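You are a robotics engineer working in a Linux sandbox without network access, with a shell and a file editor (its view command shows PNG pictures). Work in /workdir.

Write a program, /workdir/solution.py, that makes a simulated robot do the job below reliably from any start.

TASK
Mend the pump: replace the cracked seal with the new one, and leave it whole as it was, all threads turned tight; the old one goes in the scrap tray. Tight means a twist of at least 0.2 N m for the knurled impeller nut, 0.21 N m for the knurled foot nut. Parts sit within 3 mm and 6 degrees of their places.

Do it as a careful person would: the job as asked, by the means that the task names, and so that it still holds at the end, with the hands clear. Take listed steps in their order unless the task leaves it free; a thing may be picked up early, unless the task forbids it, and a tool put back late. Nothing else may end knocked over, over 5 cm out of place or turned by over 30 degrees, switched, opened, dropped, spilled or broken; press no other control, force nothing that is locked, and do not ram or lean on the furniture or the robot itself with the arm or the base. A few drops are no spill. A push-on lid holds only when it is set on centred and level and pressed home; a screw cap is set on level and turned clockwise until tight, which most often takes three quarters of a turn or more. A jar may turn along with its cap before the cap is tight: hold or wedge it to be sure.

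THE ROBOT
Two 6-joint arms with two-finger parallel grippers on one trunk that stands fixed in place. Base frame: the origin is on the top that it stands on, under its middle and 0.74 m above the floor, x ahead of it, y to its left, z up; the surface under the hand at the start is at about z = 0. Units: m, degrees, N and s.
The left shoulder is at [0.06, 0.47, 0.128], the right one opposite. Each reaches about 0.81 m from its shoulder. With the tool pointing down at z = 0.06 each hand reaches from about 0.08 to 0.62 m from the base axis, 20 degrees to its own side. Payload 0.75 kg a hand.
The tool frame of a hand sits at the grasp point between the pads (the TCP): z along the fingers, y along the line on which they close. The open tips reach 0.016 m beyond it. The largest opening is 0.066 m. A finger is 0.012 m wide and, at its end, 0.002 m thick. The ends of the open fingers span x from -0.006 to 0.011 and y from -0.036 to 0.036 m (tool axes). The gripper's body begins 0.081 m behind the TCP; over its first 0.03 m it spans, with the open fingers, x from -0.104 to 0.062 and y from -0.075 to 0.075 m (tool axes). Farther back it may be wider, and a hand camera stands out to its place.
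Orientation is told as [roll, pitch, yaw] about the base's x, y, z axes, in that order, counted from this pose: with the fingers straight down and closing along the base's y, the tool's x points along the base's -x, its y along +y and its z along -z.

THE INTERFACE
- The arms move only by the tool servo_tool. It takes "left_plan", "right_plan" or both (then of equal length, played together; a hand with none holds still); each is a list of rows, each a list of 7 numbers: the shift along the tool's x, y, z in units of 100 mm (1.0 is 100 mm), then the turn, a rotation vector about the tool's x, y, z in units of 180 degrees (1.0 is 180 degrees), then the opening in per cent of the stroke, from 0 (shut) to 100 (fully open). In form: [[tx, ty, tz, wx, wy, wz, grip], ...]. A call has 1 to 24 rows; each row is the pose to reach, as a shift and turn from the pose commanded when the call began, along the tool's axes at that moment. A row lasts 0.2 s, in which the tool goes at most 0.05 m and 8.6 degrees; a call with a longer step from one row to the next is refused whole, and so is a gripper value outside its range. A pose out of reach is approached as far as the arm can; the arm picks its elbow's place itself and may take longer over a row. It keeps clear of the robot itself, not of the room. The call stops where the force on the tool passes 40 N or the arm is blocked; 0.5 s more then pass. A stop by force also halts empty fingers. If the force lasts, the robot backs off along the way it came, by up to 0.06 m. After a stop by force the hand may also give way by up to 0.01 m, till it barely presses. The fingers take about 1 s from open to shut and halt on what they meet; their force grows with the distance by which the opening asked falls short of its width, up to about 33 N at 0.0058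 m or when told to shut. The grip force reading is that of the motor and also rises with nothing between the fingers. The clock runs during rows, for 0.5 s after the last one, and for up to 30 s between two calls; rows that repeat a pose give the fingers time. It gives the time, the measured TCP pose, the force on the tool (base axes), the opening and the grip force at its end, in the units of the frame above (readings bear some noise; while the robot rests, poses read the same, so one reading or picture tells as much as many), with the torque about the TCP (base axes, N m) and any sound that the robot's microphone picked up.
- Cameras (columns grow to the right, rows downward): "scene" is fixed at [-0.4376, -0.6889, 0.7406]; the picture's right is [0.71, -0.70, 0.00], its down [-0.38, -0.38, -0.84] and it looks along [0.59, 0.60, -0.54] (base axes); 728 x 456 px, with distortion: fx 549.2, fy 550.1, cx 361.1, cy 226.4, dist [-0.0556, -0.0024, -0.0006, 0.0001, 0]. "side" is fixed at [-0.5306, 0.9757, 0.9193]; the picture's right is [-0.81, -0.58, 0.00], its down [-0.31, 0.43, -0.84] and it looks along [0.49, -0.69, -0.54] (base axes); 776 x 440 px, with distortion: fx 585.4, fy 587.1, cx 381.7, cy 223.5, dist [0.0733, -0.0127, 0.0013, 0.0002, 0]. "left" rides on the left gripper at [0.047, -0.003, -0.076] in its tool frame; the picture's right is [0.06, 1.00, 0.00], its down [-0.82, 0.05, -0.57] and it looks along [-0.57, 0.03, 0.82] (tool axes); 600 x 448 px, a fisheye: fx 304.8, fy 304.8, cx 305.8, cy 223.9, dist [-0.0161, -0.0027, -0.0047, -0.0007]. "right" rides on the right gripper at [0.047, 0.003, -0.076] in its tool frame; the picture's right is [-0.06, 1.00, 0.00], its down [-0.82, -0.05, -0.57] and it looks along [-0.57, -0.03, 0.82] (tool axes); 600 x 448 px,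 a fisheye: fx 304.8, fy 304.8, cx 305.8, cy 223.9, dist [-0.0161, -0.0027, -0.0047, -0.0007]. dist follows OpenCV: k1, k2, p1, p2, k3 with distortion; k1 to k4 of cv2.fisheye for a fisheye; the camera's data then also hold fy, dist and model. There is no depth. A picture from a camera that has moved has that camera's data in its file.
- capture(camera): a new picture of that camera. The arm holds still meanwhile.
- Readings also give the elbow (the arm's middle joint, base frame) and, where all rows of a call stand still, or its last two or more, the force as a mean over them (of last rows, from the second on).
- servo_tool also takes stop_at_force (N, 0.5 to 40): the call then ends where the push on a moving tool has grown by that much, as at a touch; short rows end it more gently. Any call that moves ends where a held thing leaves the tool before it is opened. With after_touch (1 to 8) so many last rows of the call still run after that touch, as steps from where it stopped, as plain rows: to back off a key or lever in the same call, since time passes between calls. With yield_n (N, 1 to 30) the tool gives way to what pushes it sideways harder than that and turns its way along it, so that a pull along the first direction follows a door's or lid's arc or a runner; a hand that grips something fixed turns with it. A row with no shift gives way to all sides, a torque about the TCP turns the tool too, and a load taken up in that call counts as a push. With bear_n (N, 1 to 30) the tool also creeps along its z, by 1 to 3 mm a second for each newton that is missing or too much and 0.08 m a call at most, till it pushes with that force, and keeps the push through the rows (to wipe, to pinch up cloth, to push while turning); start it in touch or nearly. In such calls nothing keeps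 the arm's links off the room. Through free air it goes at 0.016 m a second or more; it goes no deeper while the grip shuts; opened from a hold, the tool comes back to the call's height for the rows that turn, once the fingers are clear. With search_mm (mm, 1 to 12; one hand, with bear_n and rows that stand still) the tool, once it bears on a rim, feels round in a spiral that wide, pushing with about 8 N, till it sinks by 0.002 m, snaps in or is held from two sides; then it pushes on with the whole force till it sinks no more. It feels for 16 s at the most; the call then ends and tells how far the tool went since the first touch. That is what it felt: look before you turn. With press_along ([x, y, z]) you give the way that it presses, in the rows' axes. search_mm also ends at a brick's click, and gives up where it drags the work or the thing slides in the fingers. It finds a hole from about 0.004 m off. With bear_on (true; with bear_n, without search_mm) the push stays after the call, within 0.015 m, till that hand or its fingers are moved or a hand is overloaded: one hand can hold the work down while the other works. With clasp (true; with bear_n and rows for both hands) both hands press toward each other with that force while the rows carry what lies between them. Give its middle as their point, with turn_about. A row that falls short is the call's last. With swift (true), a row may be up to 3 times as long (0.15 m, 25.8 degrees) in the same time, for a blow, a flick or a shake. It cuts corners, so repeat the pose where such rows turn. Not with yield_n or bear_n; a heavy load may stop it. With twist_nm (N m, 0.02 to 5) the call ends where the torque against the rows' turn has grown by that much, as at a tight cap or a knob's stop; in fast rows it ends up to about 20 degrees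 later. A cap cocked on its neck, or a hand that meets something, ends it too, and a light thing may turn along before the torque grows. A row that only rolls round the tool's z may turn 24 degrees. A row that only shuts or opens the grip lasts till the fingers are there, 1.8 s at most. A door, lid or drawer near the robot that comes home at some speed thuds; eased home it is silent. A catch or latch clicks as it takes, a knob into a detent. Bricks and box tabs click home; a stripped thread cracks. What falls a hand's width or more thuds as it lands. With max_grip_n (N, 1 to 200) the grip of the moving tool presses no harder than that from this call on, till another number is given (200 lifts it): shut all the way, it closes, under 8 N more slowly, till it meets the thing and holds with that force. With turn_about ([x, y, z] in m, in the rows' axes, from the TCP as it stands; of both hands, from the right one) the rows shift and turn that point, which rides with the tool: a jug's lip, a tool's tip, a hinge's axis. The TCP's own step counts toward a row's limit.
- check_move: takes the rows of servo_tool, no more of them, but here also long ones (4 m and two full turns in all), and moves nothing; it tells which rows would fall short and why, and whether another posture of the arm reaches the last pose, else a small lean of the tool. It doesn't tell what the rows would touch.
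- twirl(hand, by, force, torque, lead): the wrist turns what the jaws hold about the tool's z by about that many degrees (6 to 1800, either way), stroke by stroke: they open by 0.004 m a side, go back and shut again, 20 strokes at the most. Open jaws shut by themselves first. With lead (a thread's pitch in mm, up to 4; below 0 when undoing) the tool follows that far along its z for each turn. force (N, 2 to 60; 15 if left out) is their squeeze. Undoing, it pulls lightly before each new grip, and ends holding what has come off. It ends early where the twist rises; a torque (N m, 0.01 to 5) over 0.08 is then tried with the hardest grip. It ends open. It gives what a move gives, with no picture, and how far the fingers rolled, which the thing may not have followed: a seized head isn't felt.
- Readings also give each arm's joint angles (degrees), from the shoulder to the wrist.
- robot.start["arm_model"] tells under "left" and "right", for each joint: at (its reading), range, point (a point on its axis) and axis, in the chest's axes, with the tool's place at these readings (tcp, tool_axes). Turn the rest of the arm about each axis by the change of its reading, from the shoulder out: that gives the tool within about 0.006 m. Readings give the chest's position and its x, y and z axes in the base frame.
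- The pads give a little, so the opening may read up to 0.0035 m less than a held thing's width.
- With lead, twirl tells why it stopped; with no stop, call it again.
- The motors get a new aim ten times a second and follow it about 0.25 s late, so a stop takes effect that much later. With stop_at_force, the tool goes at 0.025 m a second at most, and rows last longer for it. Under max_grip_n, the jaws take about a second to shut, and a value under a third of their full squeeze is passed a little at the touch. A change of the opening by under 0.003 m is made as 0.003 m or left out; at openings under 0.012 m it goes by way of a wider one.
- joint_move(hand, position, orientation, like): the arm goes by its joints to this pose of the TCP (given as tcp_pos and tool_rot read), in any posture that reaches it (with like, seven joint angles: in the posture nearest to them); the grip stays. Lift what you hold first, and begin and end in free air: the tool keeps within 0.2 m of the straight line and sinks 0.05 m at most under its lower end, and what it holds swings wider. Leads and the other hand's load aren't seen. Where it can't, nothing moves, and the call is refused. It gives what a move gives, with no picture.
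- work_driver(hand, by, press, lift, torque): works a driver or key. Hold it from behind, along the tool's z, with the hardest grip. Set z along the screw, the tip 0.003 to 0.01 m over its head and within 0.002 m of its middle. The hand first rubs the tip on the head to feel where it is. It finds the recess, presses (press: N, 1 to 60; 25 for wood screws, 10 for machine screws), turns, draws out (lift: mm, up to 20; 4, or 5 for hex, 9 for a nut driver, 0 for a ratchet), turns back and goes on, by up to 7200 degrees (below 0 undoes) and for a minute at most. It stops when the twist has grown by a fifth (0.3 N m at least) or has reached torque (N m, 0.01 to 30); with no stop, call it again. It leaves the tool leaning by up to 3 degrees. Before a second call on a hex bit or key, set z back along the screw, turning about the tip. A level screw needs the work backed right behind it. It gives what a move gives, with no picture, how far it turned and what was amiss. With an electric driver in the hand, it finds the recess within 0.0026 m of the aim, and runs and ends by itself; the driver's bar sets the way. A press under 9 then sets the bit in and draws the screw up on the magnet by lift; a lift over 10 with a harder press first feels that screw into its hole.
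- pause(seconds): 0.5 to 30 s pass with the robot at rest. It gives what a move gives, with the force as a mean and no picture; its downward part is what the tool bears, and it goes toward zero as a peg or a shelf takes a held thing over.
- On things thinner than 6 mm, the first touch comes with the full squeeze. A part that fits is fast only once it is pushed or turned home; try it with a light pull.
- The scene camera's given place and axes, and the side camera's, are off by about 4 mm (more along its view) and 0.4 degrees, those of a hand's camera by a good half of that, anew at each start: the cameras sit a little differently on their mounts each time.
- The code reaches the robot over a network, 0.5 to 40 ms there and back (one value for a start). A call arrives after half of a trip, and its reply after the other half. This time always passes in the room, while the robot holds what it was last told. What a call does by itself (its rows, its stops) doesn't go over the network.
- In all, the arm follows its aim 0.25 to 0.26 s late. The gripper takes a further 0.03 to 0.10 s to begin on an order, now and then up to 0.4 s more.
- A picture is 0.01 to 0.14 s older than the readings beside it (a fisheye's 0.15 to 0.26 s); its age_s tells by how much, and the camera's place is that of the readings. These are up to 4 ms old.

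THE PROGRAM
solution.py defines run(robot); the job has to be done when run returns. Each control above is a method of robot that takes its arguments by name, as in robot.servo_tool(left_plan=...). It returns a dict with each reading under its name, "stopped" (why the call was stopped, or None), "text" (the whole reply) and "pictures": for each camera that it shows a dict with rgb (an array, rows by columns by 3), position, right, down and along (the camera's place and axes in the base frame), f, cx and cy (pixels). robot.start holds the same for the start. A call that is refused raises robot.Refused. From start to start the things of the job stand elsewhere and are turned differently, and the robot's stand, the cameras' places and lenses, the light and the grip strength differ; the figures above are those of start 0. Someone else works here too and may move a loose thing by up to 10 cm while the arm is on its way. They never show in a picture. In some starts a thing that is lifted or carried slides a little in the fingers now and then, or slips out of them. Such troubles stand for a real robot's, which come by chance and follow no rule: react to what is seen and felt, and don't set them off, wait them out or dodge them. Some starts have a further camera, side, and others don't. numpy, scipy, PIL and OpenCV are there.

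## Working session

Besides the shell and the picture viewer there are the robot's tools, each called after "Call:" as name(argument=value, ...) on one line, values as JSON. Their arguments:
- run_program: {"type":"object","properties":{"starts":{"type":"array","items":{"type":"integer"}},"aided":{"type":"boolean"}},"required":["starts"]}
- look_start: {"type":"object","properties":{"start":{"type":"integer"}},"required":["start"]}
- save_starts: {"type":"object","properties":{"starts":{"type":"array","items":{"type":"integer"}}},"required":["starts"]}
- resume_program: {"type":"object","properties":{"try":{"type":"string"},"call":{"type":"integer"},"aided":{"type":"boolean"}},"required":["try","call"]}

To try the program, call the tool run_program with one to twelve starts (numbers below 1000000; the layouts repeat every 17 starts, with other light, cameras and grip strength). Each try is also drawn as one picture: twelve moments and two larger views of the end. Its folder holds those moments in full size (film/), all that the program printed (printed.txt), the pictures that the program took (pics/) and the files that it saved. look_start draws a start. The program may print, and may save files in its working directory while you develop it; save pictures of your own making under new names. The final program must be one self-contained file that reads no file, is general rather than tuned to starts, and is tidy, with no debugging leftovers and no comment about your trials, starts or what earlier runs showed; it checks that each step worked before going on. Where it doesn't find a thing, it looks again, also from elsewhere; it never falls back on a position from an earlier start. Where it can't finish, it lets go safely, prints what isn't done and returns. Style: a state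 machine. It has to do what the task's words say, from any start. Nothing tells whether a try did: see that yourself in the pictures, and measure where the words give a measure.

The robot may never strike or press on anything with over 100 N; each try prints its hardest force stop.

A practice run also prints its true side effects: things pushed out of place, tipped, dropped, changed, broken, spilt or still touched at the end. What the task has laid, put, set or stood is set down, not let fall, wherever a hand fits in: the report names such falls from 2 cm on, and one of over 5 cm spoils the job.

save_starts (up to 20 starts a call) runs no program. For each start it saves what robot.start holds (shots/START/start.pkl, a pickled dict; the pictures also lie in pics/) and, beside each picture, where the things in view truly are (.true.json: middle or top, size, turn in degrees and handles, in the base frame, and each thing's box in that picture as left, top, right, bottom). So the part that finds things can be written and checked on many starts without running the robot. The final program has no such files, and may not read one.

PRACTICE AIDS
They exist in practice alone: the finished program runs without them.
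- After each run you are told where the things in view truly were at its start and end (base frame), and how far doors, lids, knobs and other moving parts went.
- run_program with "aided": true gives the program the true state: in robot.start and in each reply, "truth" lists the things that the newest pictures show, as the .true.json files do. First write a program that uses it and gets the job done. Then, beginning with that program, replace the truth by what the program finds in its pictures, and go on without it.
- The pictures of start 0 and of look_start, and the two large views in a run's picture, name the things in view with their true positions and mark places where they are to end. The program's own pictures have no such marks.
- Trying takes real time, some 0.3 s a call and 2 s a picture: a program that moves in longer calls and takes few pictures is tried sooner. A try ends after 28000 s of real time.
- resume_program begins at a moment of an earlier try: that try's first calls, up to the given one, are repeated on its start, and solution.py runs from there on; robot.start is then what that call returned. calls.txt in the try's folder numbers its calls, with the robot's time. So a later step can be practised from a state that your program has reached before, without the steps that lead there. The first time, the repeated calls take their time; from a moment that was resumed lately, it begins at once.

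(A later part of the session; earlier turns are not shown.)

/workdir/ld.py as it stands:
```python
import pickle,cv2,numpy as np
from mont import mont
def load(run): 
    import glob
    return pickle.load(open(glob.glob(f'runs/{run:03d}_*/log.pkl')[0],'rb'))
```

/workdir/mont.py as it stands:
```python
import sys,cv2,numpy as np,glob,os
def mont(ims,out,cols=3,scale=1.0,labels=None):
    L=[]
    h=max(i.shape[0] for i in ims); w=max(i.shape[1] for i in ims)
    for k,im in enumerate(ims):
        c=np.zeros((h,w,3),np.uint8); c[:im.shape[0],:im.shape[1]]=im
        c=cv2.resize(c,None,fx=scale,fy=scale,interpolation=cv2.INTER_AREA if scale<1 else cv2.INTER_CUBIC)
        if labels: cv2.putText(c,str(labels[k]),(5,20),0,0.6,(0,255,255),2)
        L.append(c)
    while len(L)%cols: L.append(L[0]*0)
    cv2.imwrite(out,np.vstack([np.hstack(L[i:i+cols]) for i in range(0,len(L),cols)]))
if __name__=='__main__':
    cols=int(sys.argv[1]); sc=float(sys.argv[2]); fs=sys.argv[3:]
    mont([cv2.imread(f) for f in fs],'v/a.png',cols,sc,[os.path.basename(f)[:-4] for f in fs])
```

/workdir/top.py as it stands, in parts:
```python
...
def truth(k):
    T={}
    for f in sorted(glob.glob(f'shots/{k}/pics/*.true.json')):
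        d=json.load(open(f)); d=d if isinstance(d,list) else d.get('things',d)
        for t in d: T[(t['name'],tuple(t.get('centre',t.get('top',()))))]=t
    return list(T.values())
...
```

```bash
cd /workdir && cat dev.py xp.py; echo ------; cat solution.py; echo -----; cat t1.py b5.py top.py
```

```text
import glob,pickle,os,sys
for _f in ['10_geometry','15_parts','20_vision','30_arm']: exec(compile(open(f'/workdir/src/{_f}.py').read(),_f,'exec'))
np.set_printoptions(suppress=True,linewidth=200)
def md(x): return np.round(np.r_[x[:3]/MM,x[3:6]/DEG],1)
def draw(view,things,others=(),zoom=2,col=(0,255,0),im=None):
    if im is None: im=cv2.resize(view.rgb[:,:,::-1],None,fx=zoom,fy=zoom,interpolation=cv2.INTER_CUBIC)
    for u in view.outline(things,others)[1]: cv2.circle(im,tuple(np.round(((u+.5)*zoom-.5)*16).astype(int)),12,col,-1,cv2.LINE_AA,4)
    return im
def slim(v): return dict(rgb=v.rgb,f=v.focal[0],fy=v.focal[1],cx=v.centre[0],cy=v.centre[1],dist=v.dist,model='fisheye' if v.fisheye else 'radial',position=v.pose[:3,3].copy(),right=v.pose[:3,0].copy(),down=v.pose[:3,1].copy(),along=v.pose[:3,2].copy(),clear=v.clear)
def fat(d):
    v=View(d); v.clear=d['clear']; return v
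def save_arm(A,name): pickle.dump({k:v for k,v in A.__dict__.items() if k!='robot'},open(name,'wb'))
def load_arm(robot,name):
    A=Arm.__new__(Arm); A.__dict__=pickle.load(open(name,'rb')); A.robot=robot; return A
exec(open('/workdir/dev.py').read())
P=shift(.145,.1,0); out=open('out.txt','w'); log=[]
def pr(*a): print(*a,file=out,flush=True)
def st(L,tag,o=(0,0,0)): pr(tag,L.text.split('\n')[0],'pos',np.round((L.tool[:3,3]-o)/MM,1),'q6',round(L.angles[5]/DEG),'w',L.opening,'F',L.force,'T',L.torque[2],L.stopped or '',*[x for x in L.text.split('\n') if 'ound' in x])
def shot(L,tag,fixed=None,others=()):
    v=L.look()
    if fixed: f,ok=L.learn_place(v,fixed,others); pr('place',tag,ok,round(f.support,2),f.count,md(f.twist))
    log.append((tag,slim(v),L.tool,L.opening,[t for t in L.robot.capture(camera='scene')['truth']] if 0 else None)); pickle.dump(log,open('log.pkl','wb')); save_arm(L,'L.pkl'); return v
def go(L,p,yaw=-90,pitch=0): L.move(pointing_down(p,yaw*DEG,pitch*DEG))
def up(L,z=0.24): L.move(shift(z=z-L.tool[2,3])@L.tool)
def put(L,x,y,z,w,yaw=-90):
    up(L); go(L,(x,y,.24),yaw); go(L,(x,y,z+.012),yaw); L.settle(pointing_down((x,y,z+.005),yaw*DEG),across=1*MM,tries=2); L.move(pointing_down((x,y,z-.002),yaw*DEG),free=False,rest=1); st(L,'put',(x,y,z)); L.set_opening(w); up(L,z+.05)
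def pick(L,x,y,z,w,yaw=-90,above=0.03,**o):
    L.set_opening(w); up(L); go(L,(x,y,.24),yaw); go(L,(x,y,z+above),yaw); L.settle(pointing_down((x,y,z),yaw*DEG),across=.7*MM,along=1*MM,tries=4); L.set_opening(0,**o); st(L,'pick',(x,y,z))
def unscrew(L,x,y,z,w,n=12):
    y0=yaw_of(L.tool)
    L.set_opening(w); up(L); go(L,(x,y,.24)); L.roll(L.angles[5]+160*DEG)
    for k in range(n):
        L.settle(pointing_down((x,y,z),yaw_of(L.tool)),across=1.2*MM,along=2*MM,tries=2)
        L.roll(-320*DEG,-1.2*MM,before=[0]); z+=0.0012; z0=L.tool[2,3]
        if k>=n-9:
            L.lean((0,0,.005)); st(L,'pull',(x,y,z0))
            if L.tool[2,3]-z0>0.002: return
            L.lean((0,0,-.005))
        else: st(L,'turned',(x,y,z))
        L.roll(320*DEG,before=[w])
def keep(L,tag,v): log.append((tag,slim(v),L.tool,L.opening,None)); pickle.dump(log,open('log.pkl','wb')); save_arm(L,'L.pkl')
def locate(L,shape,at,yaw=-90,tilt=0.05,others=()):
    top=shape.tubes[:,3].max(); up(L); go(L,(at[0,3],at[1,3],.24),yaw); go(L,(at[0,3],at[1,3],at[2,3]+top+.05),yaw)
    v=L.look(); f=v.fit([(shape,at)],at,spread([5,5,1+tilt],[tilt,tilt,5]),others,search=25); keep(L,'locate',v); pr('locate',round(f.support,2),f.count,md(f.twist)); return f.motion@at
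def take(L,shape,at,h,w,yaw=-90):
    L.set_opening(w); g=at@pointing_down((0,0,h),yaw*DEG-yaw_of(at)); L.settle(g,across=.6*MM,along=1*MM,tries=4); G=inverse(L.tool)@at; L.set_opening(0); st(L,'take',g[:3,3]); up(L,L.tool[2,3]+.03); return G
def inhand(L,v,shape,G):
    at=L.tool@G; f=v.fit([(shape,at)],L.tool@shift(z=.014),spread([1.5,1,1.5],[1,2,1]),search=10); pr('inhand',round(f.support,2),f.count,md(f.twist)); return inverse(L.tool)@f.motion@at
def rel(L,G,seat): return md(difference(L.tool@G,seat))
def hover(L,shape,G,seat,entry,fixed,yaw=-90,round_=True,off=(0,0)):
    """entry: height of the part above its seat at which it meets the pin"""
    def goal(h): 
        s=shift(off[0],off[1],h)@seat
        if round_: s=s@upright((0,0,0),yaw*DEG-yaw_of(s@inverse(G)))
        return s@inverse(G)
    up(L); L.move(shift(z=.24-goal(0)[2,3])@goal(0))
    for h in (entry+.012,entry+.004):
        L.settle(goal(h),tries=1); v=L.look(); G=inhand(L,v,shape,G); f,ok=L.learn_place(v,fixed,[(shape,L.tool@G)]); pr('place',ok,round(f.support,2),f.count,md(f.twist),'rel',rel(L,G,seat)); keep(L,'hover',v)
    L.settle(goal(entry+.002),across=.3*MM,along=2*MM,tries=3); pr('settled',rel(L,G,seat)); return G,goal
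def sink(L,G,seat,goal,entry):
    for h in (entry-.003,entry-.008,entry/2,0,-.003):
        if h>rel(L,G,seat)[2]*MM: continue
        L.move(goal(h),free=False,rest=1); st(L,f'sink {h:.3f} {rel(L,G,seat)}')
        if rel(L,G,seat)[2]*MM>h+.006: pr('STUCK'); return False
    return True
------
exec(open('/workdir/xp.py').read())
def run(robot):
    hand=[]
    for side,sg in (('left',1),('right',-1)):
        A=Arm(robot,side)
        for y in range(-150,151,30):
            try: go(A,(.25,.25*sg,.22),y)
            except Trouble: continue
            A.wait()
            for c in ('scene','side'): hand.append((side,c,y,robot.capture(camera=c)['pictures'][c],A.tool))
        go(A,(.3,.47*sg,.3),0)
    pickle.dump(hand,open('hand.pkl','wb'))
-----
exec(open('b5.py').read().split("if __name__")[0])
import time
def tray(k):
    t=[t for t in truth(k) if t['name']=='scrap tray' and 'top' in t][0]; return upright((*t['top'][:2],0),t['yaw']*DEG)
X,Y=PLAN[...,0],PLAN[...,1]; ok=(X>-.05)&(X<.75)&(abs(Y)<.6)
def e(f,T,per=360): return f'({(f[0,3]-T[0,3])/MM:5.0f},{(f[1,3]-T[1,3])/MM:5.0f},{wrap((yaw_of(f)-yaw_of(T))/DEG,per):4.0f})'
if __name__=='__main__':
 for k in range(17):
  row=f'{k:2d}'
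  for cams in (('scene',),('scene','side')):
    vs=[View(S[k]['pictures'][c]) for c in cams]; t=time.time()
    f,s=match(vs,PUMP_MARKS,ok); row+=f' | P{e(f,tp(k,"suction plate")[0]@upright((0,0,0),90*DEG))} {s:.2f}'
    f,s=match(vs,TRAY_MARKS,ok); row+=f' T{e(f,tray(k),180)} {s:.2f}'
    f,s=match(vs,LEAFLET_MARKS,ok); row+=f' L{e(f,tp(k,"drainage pump leaflet")[0])} {s:.2f}'
  print(row,round(time.time()-t,1),flush=True)
exec(open('bun.py').read())
from top import truth
G=lambda p:type('g',(),p)
S={k:pickle.load(open(f'shots/{k}/start.pkl','rb')) for k in range(17)}
def tp(k,n):
    t=[t for t in truth(k) if t['name']==n and 'centre' in t][0]; return upright((*t['centre'][:2],0),t['yaw']*DEG),t
if __name__=='__main__':
  print(tp(1,'drainage pump leaflet')[1]); print(tp(1,'scrap tray')[1])
  ims=[]
  for k,c in ((1,'scene'),(8,'scene'),(10,'scene'),(13,'left'),(0,'left'),(2,'left')):
    v=View(S[k]['pictures'][c]); L,t=tp(k,'drainage pump leaflet'); a,b,h=np.array(t['size'])*1000; a/=2;b/=2
    box=Shape(lines=[((-a,s*b,z),(a,s*b,z)) for s in(1,-1) for z in(0,h)]+[((s*a,-b,z),(s*a,b,z)) for s in(1,-1) for z in(0,h)],pitch=1.5)
    pole=Shape(rings=[(0,0,z,45) for z in (0,35)],lines=[((0,0,50),(-250,0,550)),((0,0,0),(0,0,500))],pitch=2)
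    feet=Shape(rings=[(60,s*470,20,100) for s in(1,-1)])
    ims.append(draw(v,[(box,L),(pole,np.eye(4)),(feet,np.eye(4))],zoom=1))
  mont(ims,'v/a.png',2,1)
import json,glob,cv2,numpy as np
from mont import mont
def truth(k):
    T={}
    for f in sorted(glob.glob(f'shots/{k}/pics/*.true.json')):
        d=json.load(open(f)); d=d if isinstance(d,list) else d.get('things',d)
        for t in d: T[(t['name'],tuple(t.get('centre',t.get('top',()))))]=t
    return list(T.values())
if __name__=='__main__':
  ims=[]
  for k in range(17):
    im=np.full((300,380,3),255,np.uint8); f=lambda p:(int(190-p[1]*300),int(250-p[0]*300))
    for s in(1,-1):
        cv2.circle(im,f((.06,.47*s)),30,(120,120,120),-1); cv2.circle(im,f((.06,.47*s)),int(.54*300),(200,200,200),1)
    cv2.circle(im,f((0,0)),12,(0,0,0),-1)
    for t in truth(k):
        if 'centre' not in t: continue
        c=t['centre']; a=np.radians(t['yaw']); R=np.array([[np.cos(a),-np.sin(a)],[np.sin(a),np.cos(a)]]); q=np.array([[1,1],[1,-1],[-1,-1],[-1,1]])*np.array(t['size'][:2])/2@R.T+c[:2]
        col={'new seal':(0,160,0),'scrap tray':(0,0,255),'drainage pump leaflet':(0,160,200)}.get(t['name'],(255,120,0))
        cv2.polylines(im,[np.array([f(p) for p in q])],True,col,2 if 'seal' in t['name'] else 1)
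        if t['name']=='suction plate': cv2.rectangle(im,f((c[0]-.07,c[1]-.085)),f((c[0]+.07,c[1]+.085)),(80,80,80))
    cv2.rectangle(im,(0,0),(379,299),(0,0,0)); ims.append(im)
  mont(ims,'v/a.png',5,0.85,list(range(17)))
  mont([cv2.imread(glob.glob(f'shots/{k}/pics/*scene.png')[0]) for k in (0,1,2,3,5,8,11,14,16)],'v/b.png',3,0.68,(0,1,2,3,5,8,11,14,16))
```

```bash
cd /workdir && python3 top.py && python3 -c "
from top import truth
import json
for t in truth(13): print(json.dumps(t)[:330])
print()
for k in range(17):
    T=truth(k)
    def g(n,key='centre'):
        L=[t for t in T if t['name']==n and key in t]
        return (tuple(round(x,3) for x in L[0][key][:2]),round(L[0]['yaw'])) if L else None
    print(k,'pump',g('suction plate'),'seal',g('new seal'),'tray',g('scrap tray','top'),'leaf',g('drainage pump leaflet'))
"; ls runs; cat runs/016*/calls.txt | head -5; ls runs/016*
```

```text
{"name": "new seal", "centre": [0.156, -0.009, 0.007], "size": [0.03, 0.03, 0.014], "yaw": -29.0, "tilt": 0, "foot_top_z": [0.0, 0.014], "box": [457, 313, 470, 330]}
{"name": "suction plate", "centre": [0.145, 0.1, 0.134], "size": [0.154, 0.104, 0.02], "yaw": -90.0, "tilt": 0, "foot_top_z": [0.124, 0.144], "box": [399, 303, 463, 353]}
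{"name": "strainer basket", "centre": [0.145, 0.1, 0.15], "size": [0.154, 0.092, 0.039], "yaw": -90.0, "tilt": 0, "foot_top_z": [0.13, 0.169], "box": [399, 296, 464, 348]}
{"name": "stud spacer", "centre": [0.145, 0.166, 0.137], "size": [0.018, 0.018, 0.014], "yaw": -90.0, "tilt": 0, "foot_top_z": [0.13, 0.144], "box": [399, 346, 410, 350]}
{"name": "stud spacer", "centre": [0.145, 0.034, 0.137], "size": [0.018, 0.018, 0.014], "yaw": -90.0, "tilt": 0, "foot_top_z": [0.13, 0.144]}
{"name": "knurled foot nut", "centre": [0.145, 0.166, 0.161], "size": [0.028, 0.028, 0.026], "yaw": -90.0, "tilt": 0, "foot_top_z": [0.148, 0.174], "box": [397, 326, 414, 346]}
{"name": "knurled foot nut", "centre": [0.145, 0.034, 0.161], "size": [0.028, 0.028, 0.026], "yaw": -90.0, "tilt": 0, "foot_top_z": [0.148, 0.174], "box": [451, 285, 467, 303]}
{"name": "scrap tray", "top": [0.22, -0.16, 0.008], "size": [0.164, 0.114], "yaw": -90.0}
{"name": "drainage pump leaflet", "centre": [0.512, 0.357, 0.133], "size": [0.42, 0.193, 0.265], "yaw": -92.0, "tilt": 0, "foot_top_z": [0.0, 0.265], "box": [47, 183, 325, 410]}
{"name": "scrap tray", "centre": [0.22, -0.16, 0.022], "size": [0.18, 0.13, 0.044], "yaw": -90.0, "tilt": 0, "foot_top_z": [0.0, 0.044], "box": [436, 213, 545, 306]}

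0 pump ((0.095, 0.1), -90) seal ((0.129, -0.019), -75) tray ((0.06, -0.172), 178) leaf ((0.334, 0.3), -96)
1 pump ((0.145, 0.0), -90) seal ((0.1, -0.162), 75) tray ((0.22, -0.26), -90) leaf ((0.51, 0.341), -89)
2 pump ((0.145, 0.05), -90) seal ((0.115, -0.084), 142) tray ((0.22, -0.21), -90) leaf ((0.587, 0.232), -92)
3 pump ((0.145, 0.0), -90) seal ((0.042, -0.161), -124) tray ((0.176, -0.213), -80) leaf ((0.517, 0.208), -90)
4 pump ((0.145, 0.05), -90) seal ((0.065, -0.202), 114) tray ((0.22, -0.21), -90) leaf ((0.417, 0.267), -101)
5 pump ((0.145, 0.15), -90) seal ((0.124, 0.033), 28) tray ((0.22, -0.11), -90) leaf ((0.547, 0.376), -97)
6 pump ((0.145, 0.1), -90) seal ((0.011, -0.202), -144) tray ((0.179, -0.095), 76) leaf ((0.6, 0.321), -75)
7 pump ((0.145, 0.1), -90) seal ((0.245, -0.016), 109) tray ((0.22, -0.16), -90) leaf ((0.431, 0.428), -87)
8 pump ((0.095, 0.1), -90) seal ((0.072, -0.084), -12) tray ((0.17, -0.16), -90) leaf ((0.362, 0.467), -109)
9 pump ((0.145, 0.0), -90) seal ((0.091, 0.1), 52) tray ((0.22, -0.26), -90) leaf ((0.479, 0.178), -97)
10 pump ((0.145, 0.1), -90) seal ((0.119, -0.04), -97) tray ((0.22, -0.16), -90) leaf ((0.535, 0.293), -111)
11 pump ((0.145, 0.05), -90) seal ((0.082, -0.124), -40) tray ((0.22, -0.21), -90) leaf ((0.575, 0.233), -106)
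12 pump ((0.145, 0.0), -90) seal ((-0.005, -0.208), -2) tray ((0.22, -0.26), -90) leaf ((0.535, 0.171), -90)
13 pump ((0.145, 0.1), -90) seal ((0.156, -0.009), -29) tray ((0.22, -0.16), -90) leaf ((0.512, 0.357), -92)
14 pump ((0.145, 0.1), -90) seal ((0.048, 0.132), -8) tray ((0.22, -0.16), -90) leaf ((0.408, 0.295), -96)
15 pump ((0.145, 0.1), -90) seal ((0.006, -0.195), 39) tray ((0.175, -0.111), 70) leaf ((0.381, 0.384), -69)
16 pump ((0.145, 0.05), -90) seal ((0.119, -0.145), 159) tray ((0.22, -0.21), -90) leaf ((0.443, 0.346), -100)
002_start13
003_start13
004_start13
004_start7
005_start13
006_start13
007_start13
008_start13
009_start13
010_start13
011_start13
012_start13
013_start13
014_start13
015_start13
016_start10
1 4.6 s servo_tool
2 5.6 s pause
3 5.6 s capture
4 5.6 s capture
5 7.2 s servo_tool
calls.txt
film
film.png
hand.pkl
out.txt
pics
printed.txt
solution.py
```

View /workdir/start0/pics/000_scene.png

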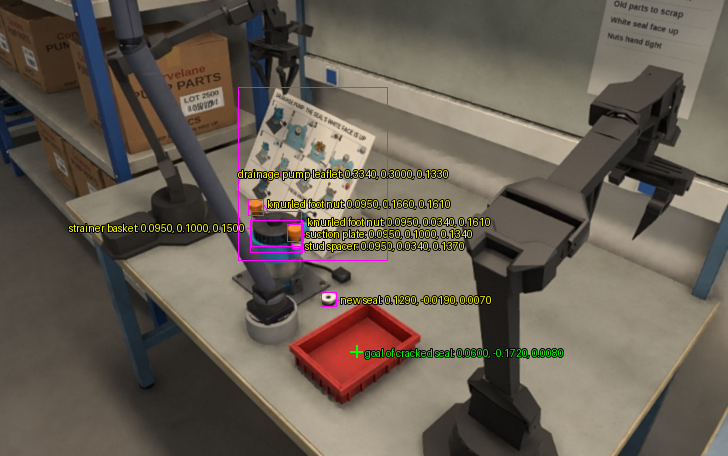

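View /workdir/v/a.png

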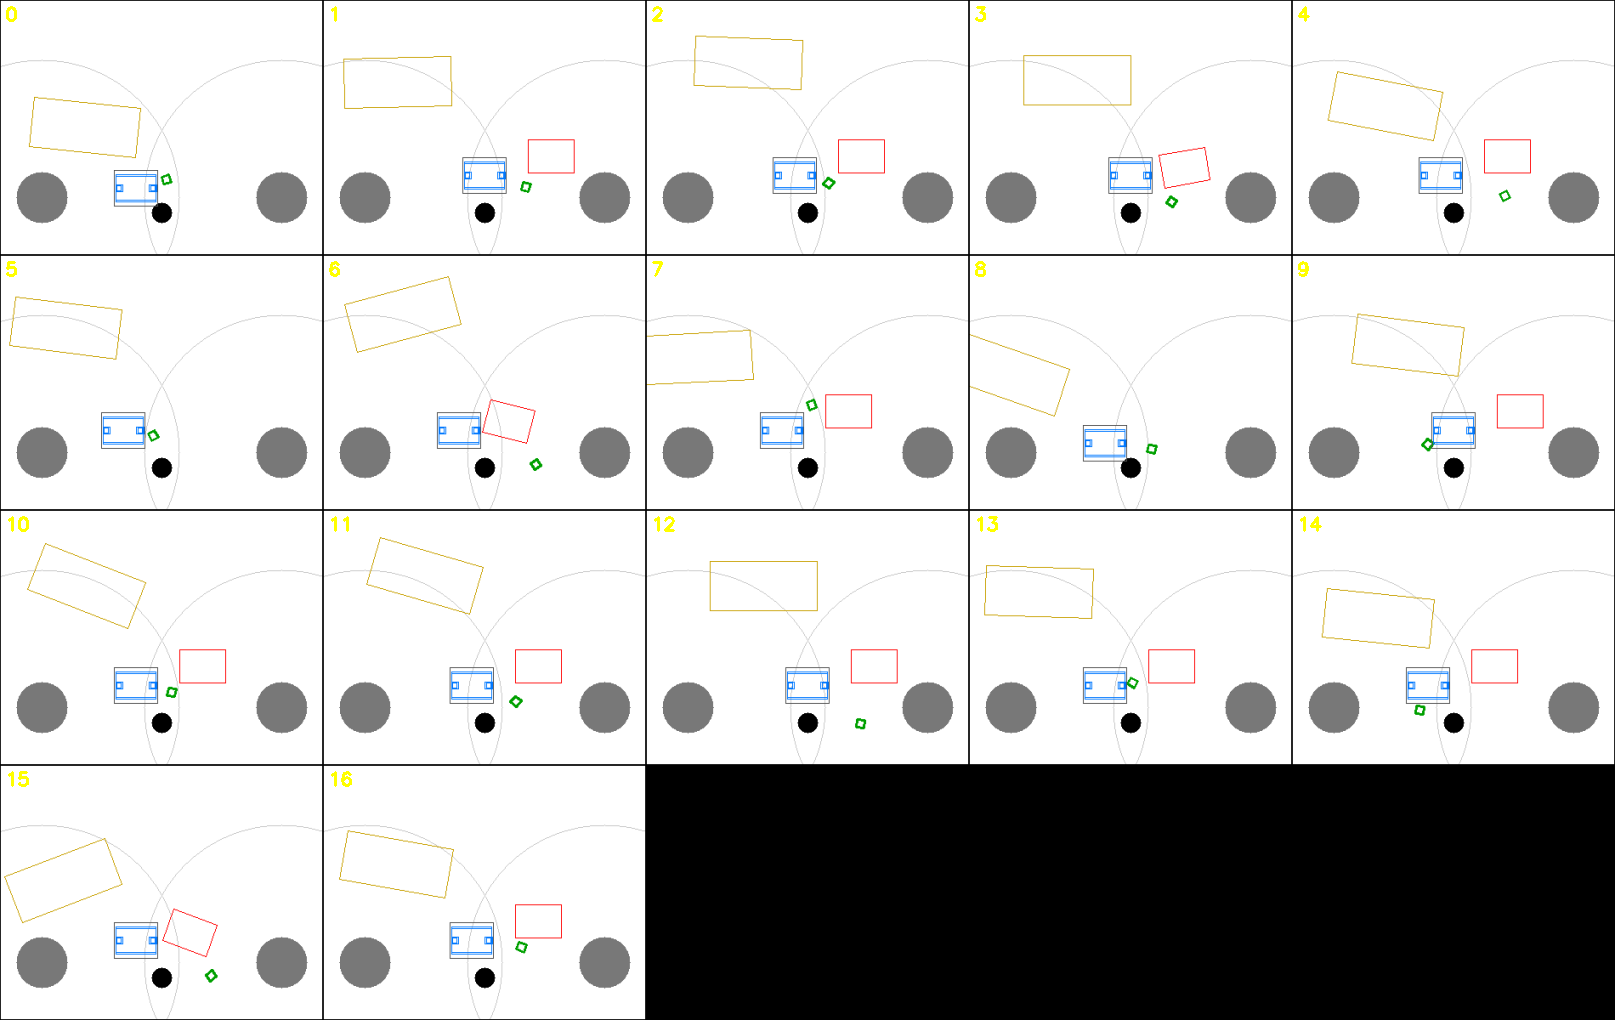

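```bash
cd /workdir && cat bun.py mont.py sh.py; for r in 005 006 008 010 011 012 013 014 015; do python3 -c "
import pickle,glob
f=glob.glob('runs/${r}_*/log.pkl')
if f: print('$r',[x[0] for x in pickle.load(open(f[0],'rb'))])
"; done; python3 -c "
import pickle,numpy as np
s=pickle.load(open('shots/0/start.pkl','rb'))
print(s.keys()); print(s['arm_model']['left']); print(s['arm_model']['right']['range'],s['arm_model']['right']['axis'])
"
```

```text
exec(open('/workdir/dev.py').read())
from ld import load
from mont import mont
def views(run,*idx):
    log=load(run); return [fat(log[i][1]) for i in idx],[log[i][2] for i in idx]
def bundle(vs,build,p,sd=None,cam=(0.3,0.1),frame=shift(.145,.1,.12),reaches=(6,4,3,2,2,2),others=lambda i:()):
    """build(params dict, i) -> things; per-view camera corrections with prior cam"""
    names=list(p); x0=np.array([p[k] for k in names],float); x=x0.copy(); n=len(x); c=np.zeros((len(vs),6)); base=[v.pose.copy() for v in vs]
    S=np.array([(sd or {}).get(k,2.) for k in names]); pri=np.r_[1/S**2,np.tile(1/np.diag(spread(*cam)),len(vs))]
    def campose(i,t): return frame@from_twist(t)@inverse(frame)@base[i]
    def pts(x,i,eye):
        th=build(dict(zip(names,x)),i); return np.vstack([carry(pl,s.edges(carry(inverse(pl),eye))[0]) for s,pl in th])
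    for reach in reaches:
        J=[];r=[];W=[]
        for i,v in enumerate(vs):
            v.pose=campose(i,c[i]); th=build(dict(zip(names,x)),i); eye=v.pose[:3,3]
            allp=pts(x,i,eye); sh=v.shows(allp,[*th,*others(i)]); _,px,nr=v.outline(th,others(i))
            if len(px)<3: continue
            off,w=v.edges_near(px,nr,reach); j=np.zeros((len(px),n+6*len(vs)))
            for k in range(n):
                d=np.zeros(n); d[k]=1e-4; j[:,k]=((v.project(pts(x+d,i,eye)[sh])-px)*nr).sum(1)/1e-4
            for k in range(6):
                v.pose=campose(i,c[i]+np.eye(6)[k]*1e-6); j[:,n+6*i+k]=((v.project(allp[sh])-px)*nr).sum(1)/1e-6
            J.append(j); r.append(-off); W.append(w)
        J=np.vstack(J); r=np.concatenate(r); W=np.concatenate(W); s=np.zeros(J.shape[1])
        for _ in range(5):
            w=W/(1+((r+J@s)/(.35*reach))**2)**2; H=J.T@(J*w[:,None])+np.diag(pri); s=-np.linalg.solve(H,J.T@(w*r)+pri*np.r_[x-x0,c.ravel()])
        x+=s[:n]; c+=s[n:].reshape(-1,6)
    for i,v in enumerate(vs): v.pose=campose(i,c[i])
    e=np.sqrt(np.diag(np.linalg.inv(H)))[:n]
    print(' '.join(f'{k}={a:.2f}({b:.2f})' for k,a,b in zip(names,x,e)),'support',np.mean((abs(r+J@s)<1)&(W>0)).round(2))
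    return dict(zip(names,x))
def show(vs,build,p,zoom=3,size=200,cols=3,centre=None,out='v/a.png',others=lambda i:()):
    ims=[]
    for i,v in enumerate(vs):
        th=build(p,i); im=draw(v,th,others(i),zoom=zoom); c=v.outline(th,others(i))[1].mean(0) if centre is None else v.project(np.array(centre))
        im=cv2.copyMakeBorder(im,*[size*zoom]*4,cv2.BORDER_CONSTANT); a,b=np.int32((c+size/2)*zoom); ims.append(im[b:b+size*zoom,a:a+size*zoom].copy())
    mont(ims,out,cols,1,list(range(len(ims))))
P=shift(.145,.1,0)
def arc(x,y,z,r,a0,a1,n=6):
    a=np.linspace(a0,a1,n+1)*DEG; q=np.c_[x+r*np.cos(a),y+r*np.sin(a),np.full(n+1,z)]; return [(q[i],q[i+1]) for i in range(n)]
import sys,cv2,numpy as np,glob,os
def mont(ims,out,cols=3,scale=1.0,labels=None):
    L=[]
    h=max(i.shape[0] for i in ims); w=max(i.shape[1] for i in ims)
    for k,im in enumerate(ims):
        c=np.zeros((h,w,3),np.uint8); c[:im.shape[0],:im.shape[1]]=im
        c=cv2.resize(c,None,fx=scale,fy=scale,interpolation=cv2.INTER_AREA if scale<1 else cv2.INTER_CUBIC)
        if labels: cv2.putText(c,str(labels[k]),(5,20),0,0.6,(0,255,255),2)
        L.append(c)
    while len(L)%cols: L.append(L[0]*0)
    cv2.imwrite(out,np.vstack([np.hstack(L[i:i+cols]) for i in range(0,len(L),cols)]))
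if __name__=='__main__':
    cols=int(sys.argv[1]); sc=float(sys.argv[2]); fs=sys.argv[3:]
    mont([cv2.imread(f) for f in fs],'v/a.png',cols,sc,[os.path.basename(f)[:-4] for f in fs])
# usage: sh.py run cols scale x0 x1 y0 y1 idx...
import sys
from ld import *
run,cols,sc,x0,x1,y0,y1=sys.argv[1:8]; log=load(int(run)); idx=list(map(int,sys.argv[8:]))
print([(i,l[0]) for i,l in enumerate(log)])
mont([log[i][1]['rgb'][int(y0):int(y1),int(x0):int(x1),::-1].copy() for i in idx],'v/a.png',int(cols),float(sc),idx)
005 ['cal', 'cal', 'cal', 'cal', 'cal', 'cal', 'pre', 'at', 'closed', 'tw', 'tw', 'tw', 'tw']
006 ['tw', 'tw']
008 ['nut on table', 'no nuts', 'no nuts', 'strainer grip', 'strainer held', 'strainer on table', 'strainer on table', 'plate', 'plate', 'plate', 'plate', 'plate']
010 ['spacer held', 'spacer on table', 'plate only', 'plate only', 'plate held', 'plate on table', 'plate on table', 'impeller', 'impeller', 'impeller', 'impeller', 'impeller', 'inut held', 'inut on table', 'impeller only', 'impeller only', 'impeller only', 'impeller only', 'impeller only']
011 ['imp gripped', 'imp held', 'imp on table', 'imp on table', 'seal', 'seal', 'seal', 'seal', 'seal', 'seal']
012 ['seal gripped', 'seal held', 'old on table', 'old on table', 'bare', 'bare', 'bare', 'bare', 'bare', 'bare']
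013 ['locate', 'hover', 'hover', 'seal on', 'locate', 'hover', 'hover', 'imp on', 'locate', 'hover', 'hover', 'nut on']
014 ['tight?']
dict_keys(['stopped', 'text', 't', 'left_tcp_pos', 'left_tool_rot', 'left_contact_force', 'left_torque', 'left_grip_width', 'left_grasp_force', 'left_joint angles', 'left_elbow', 'right_tcp_pos', 'right_tool_rot', 'right_contact_force', 'right_torque', 'right_grip_width', 'right_grasp_force', 'right_joint angles', 'right_elbow', 'chest position', 'chest axes', 'pictures', 'arm_model'])
{'at': [20.51, -12.91, 0.0, 85.32, -0.02, 108.29, 20.49], 'range': [[-175.0, 175.0], [-104.0, 70.0], [0.0, 0.0], [2.0, 178.0], [-175.0, 175.0], [-105.0, 126.0], [-175.0, 175.0]], 'point': [[0.06, 0.47, -0.048], [0.06, 0.47, 0.0], [0.06, 0.47, 0.0], [0.0516, 0.4731, 0.3058], [0.2302, 0.4064, 0.3662], [0.3194, 0.373, 0.3964], [0.3183, 0.3734, 0.2917]], 'axis': [[0.0, 0.0, -1.0], [0.3503, 0.9366, 0.0], [0.0, 0.0, 0.0], [0.3503, 0.9366, 0.0], [-0.8929, 0.3339, -0.3021], [0.3502, 0.9367, 0.0003], [0.0114, -0.0046, 0.9999]], 'slides': [False, False, False, False, False, False, False], 'tcp': [0.3172, 0.3739, 0.1967], 'tool_axes': [[-0.9999, -0.0007, 0.0106], [-0.0006, 1.0, 0.0046], [-0.0106, 0.0046, -0.9999]]}
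[[-175.0, 175.0], [-104.0, 70.0], [0.0, 0.0], [2.0, 178.0], [-175.0, 175.0], [-105.0, 126.0], [-175.0, 175.0]] [[0.0, 0.0, 1.0], [-0.0001, 1.0, 0.0], [0.0, 0.0, 0.0], [-0.0001, 1.0, 0.0], [0.9495, 0.0001, 0.3136], [0.0003, 1.0, -0.0012], [-0.0112, -0.0012, -0.9999]]
```

```bash
cd /workdir && python3 -c "
from ld import *
a=load(5); b=load(8); c=load(10); d=load(13)
ims=[a[0],a[3],a[7],b[5],b[7],c[1],c[12],c[13],d[0]]
mont([i[1]['rgb'][:,:,::-1].copy() for i in ims],'v/a.png',3,0.85,[i[0] for i in ims])
"; cat runs/005_start13/solution.py | head -40; cat runs/013_start13/solution.py; cat runs/014_start13/solution.py; cat runs/014_start13/out.txt | cut -c1-170
```

```text
exec(open('/workdir/dev.py').read())
def run(robot):
    L=Arm(robot,'left'); log=[]; P=shift(.145,.1,0); out=open('out.txt','w')
    def pr(*a): print(*a,file=out,flush=True)
    whole=[(BODY,P),(PLATE,P@shift(z=.124)),(STRAINER,P@shift(z=.13)),(FOOT_NUT,P@shift(0,.066,.148)),(FOOT_NUT,P@shift(0,-.066,.148))]
    L.move(pointing_down((.22,.15,.33),-80*DEG))
    f,ok=L.learn_seat(); pr('seat',ok,f.support,md(f.twist))
    L.set_opening(0.035); f,ok=L.learn_seat(); pr('seat',ok,f.support,md(f.twist)); L.set_opening(0.066)
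    for k,(p,y) in enumerate([((.145,.14,.29),-90),((.12,.1,.26),0),((.19,.1,.25),-175),((.145,.2,.24),-90),((.145,.07,.24),-90),((.145,.166,.2),-90)]):
        L.move(pointing_down(p,y*DEG)); v=L.look(); f,ok=L.learn_place(v,whole,search=35 if k==0 else 15); pr('place',ok,round(f.support,2),f.count,md(f.twist)); log.append(('cal',slim(v),L.tool,L.opening))
    pr(L.errors[:6]/DEG,md(L.errors[6:12]),L.errors[12:])
    rng=np.random.default_rng(0)
    for t in range(6):
        G=pointing_down(np.array([0.145,0.1,0.23])+rng.uniform(-1,1,3)*[0.01,0.07,0.02],rng.uniform(-120,0)*DEG)
        for k in range(5): L.move(G,rest=1); pr(t,md(difference(L.tool,G)))
    L.set_opening(0.042)
    G=pointing_down((.145,.166,.2),-90*DEG); L.settle(G)
    v=L.look(); f,ok=L.learn_place(v,whole); pr('place',ok,round(f.support,2),f.count,md(f.twist)); log.append(('pre',slim(v),L.tool,L.opening))
    G=pointing_down((.145,.166,.174),-90*DEG); pr(L.settle(G),md(difference(L.tool,G)))
    v=L.look(); log.append(('at',slim(v),L.tool,L.opening))
    L.set_opening(0); pr('closed',L.opening,md(difference(L.tool,G)),L.force)
    v=L.look(); log.append(('closed',slim(v),L.tool,L.opening))
    L.set_opening(0.04)
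    for k in range(4):
        r=robot.twirl(hand='left',by=-360,lead=-1.5,force=25); L._note(r); L.forget_aim(); pr([x for x in r['text'].split('\n') if not x.startswith(('right','chest'))]); pr(md(difference(L.tool,G)))
        v=L.look(); log.append(('tw',slim(v),L.tool,L.opening))
        if L.opening<0.029: break
    pickle.dump(log,open('log.pkl','wb')); save_arm(L,'L.pkl')
exec(open('/workdir/xp.py').read())
def run(robot):
    L=load_arm(robot,'/workdir/runs/012_start13/L.pkl')
    B=[(BODY,P),(VOLUTE,P)]
    def truth(n,c='left'):
        for t in robot.capture(camera=c)['truth']:
            if n in t['name']: pr({k:v for k,v in t.items() if k!='box'})
    at=locate(L,SEAL,shift(.248,.38,0)); G=take(L,SEAL,at,.022,.044); seat=P@shift(z=.096)
    G,goal=hover(L,SEAL,G,seat,.05,B); sink(L,G,seat,goal,.05); L.set_opening(.044); up(L,.19); truth('cracked'); shot(L,'seal on',B+[(SEAL,seat)])
    at=locate(L,IMPELLER,shift(.246,.19,.004),tilt=6,yaw=-170); G=take(L,IMPELLER,at,.033,.04,yaw=-170); seat=P@shift(z=.110)
    G,goal=hover(L,IMPELLER,G,seat,.036,B); sink(L,G,seat,goal,.036); L.set_opening(.04); up(L,.19); truth('open imp'); shot(L,'imp on',B+[(IMPELLER,seat)])
    B+=[(IMPELLER,seat)]
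    at=locate(L,IMPELLER_NUT,shift(.365,.106,0)); G=take(L,IMPELLER_NUT,at,.021,.04); seat=P@shift(z=.134)
    up(L); go(L,(.145,.1,.24),-90); L.roll(L.angles[5]-160*DEG)
    G,goal=hover(L,IMPELLER_NUT,G,seat,.012,B,yaw=yaw_of(L.tool)/DEG)
    for k in range(5): L.lean((0,0,-.002)); st(L,f'lean {rel(L,G,seat)}')
    truth('impeller nut'); shot(L,'nut on'); pickle.dump(G,open('G.pkl','wb'))
exec(open('/workdir/xp.py').read())
def run(robot):
    L=load_arm(robot,'/workdir/runs/013_start13/L.pkl'); G=pickle.load(open('/workdir/runs/013_start13/G.pkl','rb')); seat=P@shift(z=.134)
    def truth(n,c='left'):
        for t in robot.capture(camera=c)['truth']:
            if n in t['name']: pr({k:v for k,v in t.items() if k not in('box','size','name')})
    for k in range(3): L.lean((0,0,-.0015)); st(L,f'lean {rel(L,G,seat)}')
    truth('impeller nut')
    for k in range(10):
        L.roll(320*DEG,1.2*MM,before=[0],twist_nm=0.15); st(L,f'turn {rel(L,G,seat)}'); truth('impeller nut')
        if L.stopped: break
        L.roll(-320*DEG,before=[.036]); st(L,'back')
    pr(L.text)
    shot(L,'tight?')
    for k in range(8):
        L.roll(4*DEG,step=2*DEG); L.wait(); st(L,f'more {L.angles[5]/DEG:.1f} aim {L.aim[5]/DEG:.1f}'); truth('impeller nut')
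lean [ -0.1   1.3   4.4  -0.   -1.  173.8] t: 946.5 pos [145.1  99.4 159.2] q6 160 w 0.0248 F [1.6 1.  6.3] T -0.03 
lean [ -0.1   1.3   4.3  -0.   -0.9 173.7] t: 947.3 pos [145.1  99.4 159.2] q6 160 w 0.0248 F [ 1.6 -0.6 12.9] T -0.07 
lean [ -0.1   1.2   4.3  -0.2  -0.7 173.7] t: 948.0 pos [145.1  99.4 159.1] q6 160 w 0.0248 F [ 1.5 -0.4 15.1] T -0.04 
{'centre': [0.145, 0.1, 0.148], 'yaw': -94.0, 'tilt': 0, 'foot_top_z': [0.141, 0.155]}
turn [  -1.2    0.8    3.2   -0.3    0.8 -145.8] t: 951.6 pos [145.2  99.5 158. ] q6 -160 w 0.0248 F [ 0.5  0.9 15.6] T -0.01 
{'centre': [0.145, 0.1, 0.147], 'yaw': -54.0, 'tilt': 0, 'foot_top_z': [0.14, 0.154]}
back t: 955.4 pos [143.1  98.6 151.3] q6 160 w 0.0359 F [-0.2  1.8  0.6] T 0.01 
turn [  -1.1    0.8   -4.5   -0.2    1.4 -145.9] t: 959.1 pos [145.3  99.3 150.3] q6 -160 w 0.0248 F [ 0.6 -1.1  0.2] T 0.01 
{'centre': [0.145, 0.1, 0.146], 'yaw': -11.0, 'tilt': 0, 'foot_top_z': [0.139, 0.153]}
back t: 962.9 pos [142.4  98.8 149.9] q6 159 w 0.0355 F [-0.7  3.2 -0.1] T -0.03 
turn [  -1.3    0.9   -5.8   -0.2    1.5 -145.7] t: 966.6 pos [145.1  99.4 149. ] q6 -159 w 0.0248 F [ 1.  -0.9  3.7] T 0.0 
{'centre': [0.145, 0.1, 0.145], 'yaw': 32.0, 'tilt': 0, 'foot_top_z': [0.138, 0.152]}
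back t: 970.4 pos [143.1  99.  148.9] q6 159 w 0.0355 F [0.2 2.  1.1] T 0.0 
turn [  -1.1    1.    -6.6   -0.2    1.5 -145.8] t: 974.1 pos [145.3  99.5 148.2] q6 -159 w 0.0248 F [1.2 0.1 3.2] T -0.03 
{'centre': [0.145, 0.1, 0.144], 'yaw': 75.0, 'tilt': 0, 'foot_top_z': [0.137, 0.151]}
back t: 977.9 pos [142.4  98.8 147.8] q6 159 w 0.0355 F [0.1 0.6 2.9] T -0.01 
turn [  -0.6    0.1   -8.    -0.3    1.2 -145.9] t: 981.6 pos [145.8  98.7 146.9] q6 -160 w 0.0244 F [1.  0.2 0.3] T 0.0 
{'centre': [0.145, 0.1, 0.143], 'yaw': 114.0, 'tilt': 0, 'foot_top_z': [0.136, 0.15]}
back t: 985.4 pos [142.3  98.6 146.3] q6 160 w 0.0363 F [-1.   2.4 -0.2] T 0.01 
turn [  -0.8    0.6   -9.5   -0.3    1.4 -145.7] t: 991.1 pos [145.6  99.1 145.3] q6 -159 w 0.0237 F [ 1.4 -3.7  5.5] T 0.02 
{'centre': [0.145, 0.1, 0.142], 'yaw': 152.0, 'tilt': 0, 'foot_top_z': [0.135, 0.149]}
back t: 994.9 pos [142.   98.7 145.1] q6 160 w 0.0355 F [0.6 0.5 0.6] T 0.0 
turn [ -0.7  -0.7 -10.5  -0.4   1.2 -76.2] t: 999.5 pos [146.2  99.9 144.4] q6 -90 w 0.0229 F [-2.2  3.8 -0.9] T -0.16 stopped in row 13 (left hand): the torque grew by t
{'centre': [0.145, 0.1, 0.141], 'yaw': -98.0, 'tilt': 0, 'foot_top_z': [0.134, 0.148]}
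t: 999.5
left_tcp_pos: [0.1432, 0.1038, 0.1458]
left_tool_rot: [-0.9, -3.7, -164.4]
left_contact_force: [-2.2, 3.8, -0.9]
left_torque: [-0.5, -0.18, -0.16]
left_grip_width: 0.0229
left_grasp_force: 32.7
left_joint angles: [75.2, 5.5, 0.0, 99.1, 3.8, 76.3, -90.2]
left_elbow: [0.082, 0.3848, 0.421]
right_tcp_pos: [0.3009, -0.4702, 0.3248]
right_tool_rot: [-0.1, 0.7, 0.1]
right_contact_force: [0.6, -0.8, -0.3]
right_torque: [-0.01, 0.01, -0.03]
right_grip_width: 0.0659
right_grasp_force: 0.0
right_joint angles: [0.0, -19.0, 0.0, 90.9, -0.1, 108.9, -0.2]
right_elbow: [0.018, -0.4699, 0.431]
left joints allow a turn about the tool's z of: [80.0, -260.0]
chest position: [0.0001, -0.0001, 0.128]
chest axes: [[1.0, 0.0, 0.0], [0.0, 1.0, 0.0], [0.0, 0.0, 1.0]]
stopped in row 13 (left hand): the torque grew by the amount asked; the commanded pose is now the measured one
more -91.9 aim -94.1 t: 1002.8 pos [146.2  99.9 144.4] q6 -92 w 0.0229 F [-0.8  2.  -0.1] T 0.17 
{'centre': [0.145, 0.1, 0.141], 'yaw': -100.0, 'tilt': 0, 'foot_top_z': [0.134, 0.148]}
more -95.7 aim -98.1 t: 1005.0 pos [146.2  99.9 144.4] q6 -96 w 0.0233 F [ 0.3 -2.3 -1. ] T 0.25 
{'centre': [0.145, 0.1, 0.141], 'yaw': -104.0, 'tilt': 0, 'foot_top_z': [0.134, 0.148]}
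more -99.2 aim -102.1 t: 1007.2 pos [146.2  99.7 144.4] q6 -99 w 0.0233 F [-0.4 -0.6  0.3] T 0.25 
{'centre': [0.145, 0.1, 0.141], 'yaw': -107.0, 'tilt': 0, 'foot_top_z': [0.134, 0.148]}
more -103.0 aim -106.1 t: 1009.3 pos [146.4  99.7 144.3] q6 -103 w 0.0233 F [-0.4 -1.3  0. ] T 0.3 
{'centre': [0.145, 0.1, 0.141], 'yaw': -110.0, 'tilt': 0, 'foot_top_z': [0.134, 0.148]}
more -107.2 aim -110.1 t: 1011.6 pos [146.7  99.7 144.3] q6 -107 w 0.0233 F [-0.8 -2.4  0.7] T 0.23 
{'centre': [0.145, 0.1, 0.141], 'yaw': -113.0, 'tilt': 0, 'foot_top_z': [0.134, 0.148]}
more -111.0 aim -114.1 t: 1013.8 pos [146.9  99.7 144.3] q6 -111 w 0.0233 F [ 0.7 -2.   0. ] T 0.25 
{'centre': [0.145, 0.1, 0.141], 'yaw': -116.0, 'tilt': 0, 'foot_top_z': [0.134, 0.148]}
more -114.9 aim -118.1 t: 1016.0 pos [147.1  99.6 144.3] q6 -115 w 0.0237 F [-1.   0.2 -0.3] T 0.29 
{'centre': [0.145, 0.1, 0.141], 'yaw': -118.0, 'tilt': 0, 'foot_top_z': [0.134, 0.148]}
more -119.0 aim -122.1 t: 1018.2 pos [147.5  99.2 144.3] q6 -119 w 0.0233 F [ 1.3 -3.8  0. ] T 0.23 
{'centre': [0.145, 0.1, 0.141], 'yaw': -121.0, 'tilt': 0, 'foot_top_z': [0.134, 0.148]}
```

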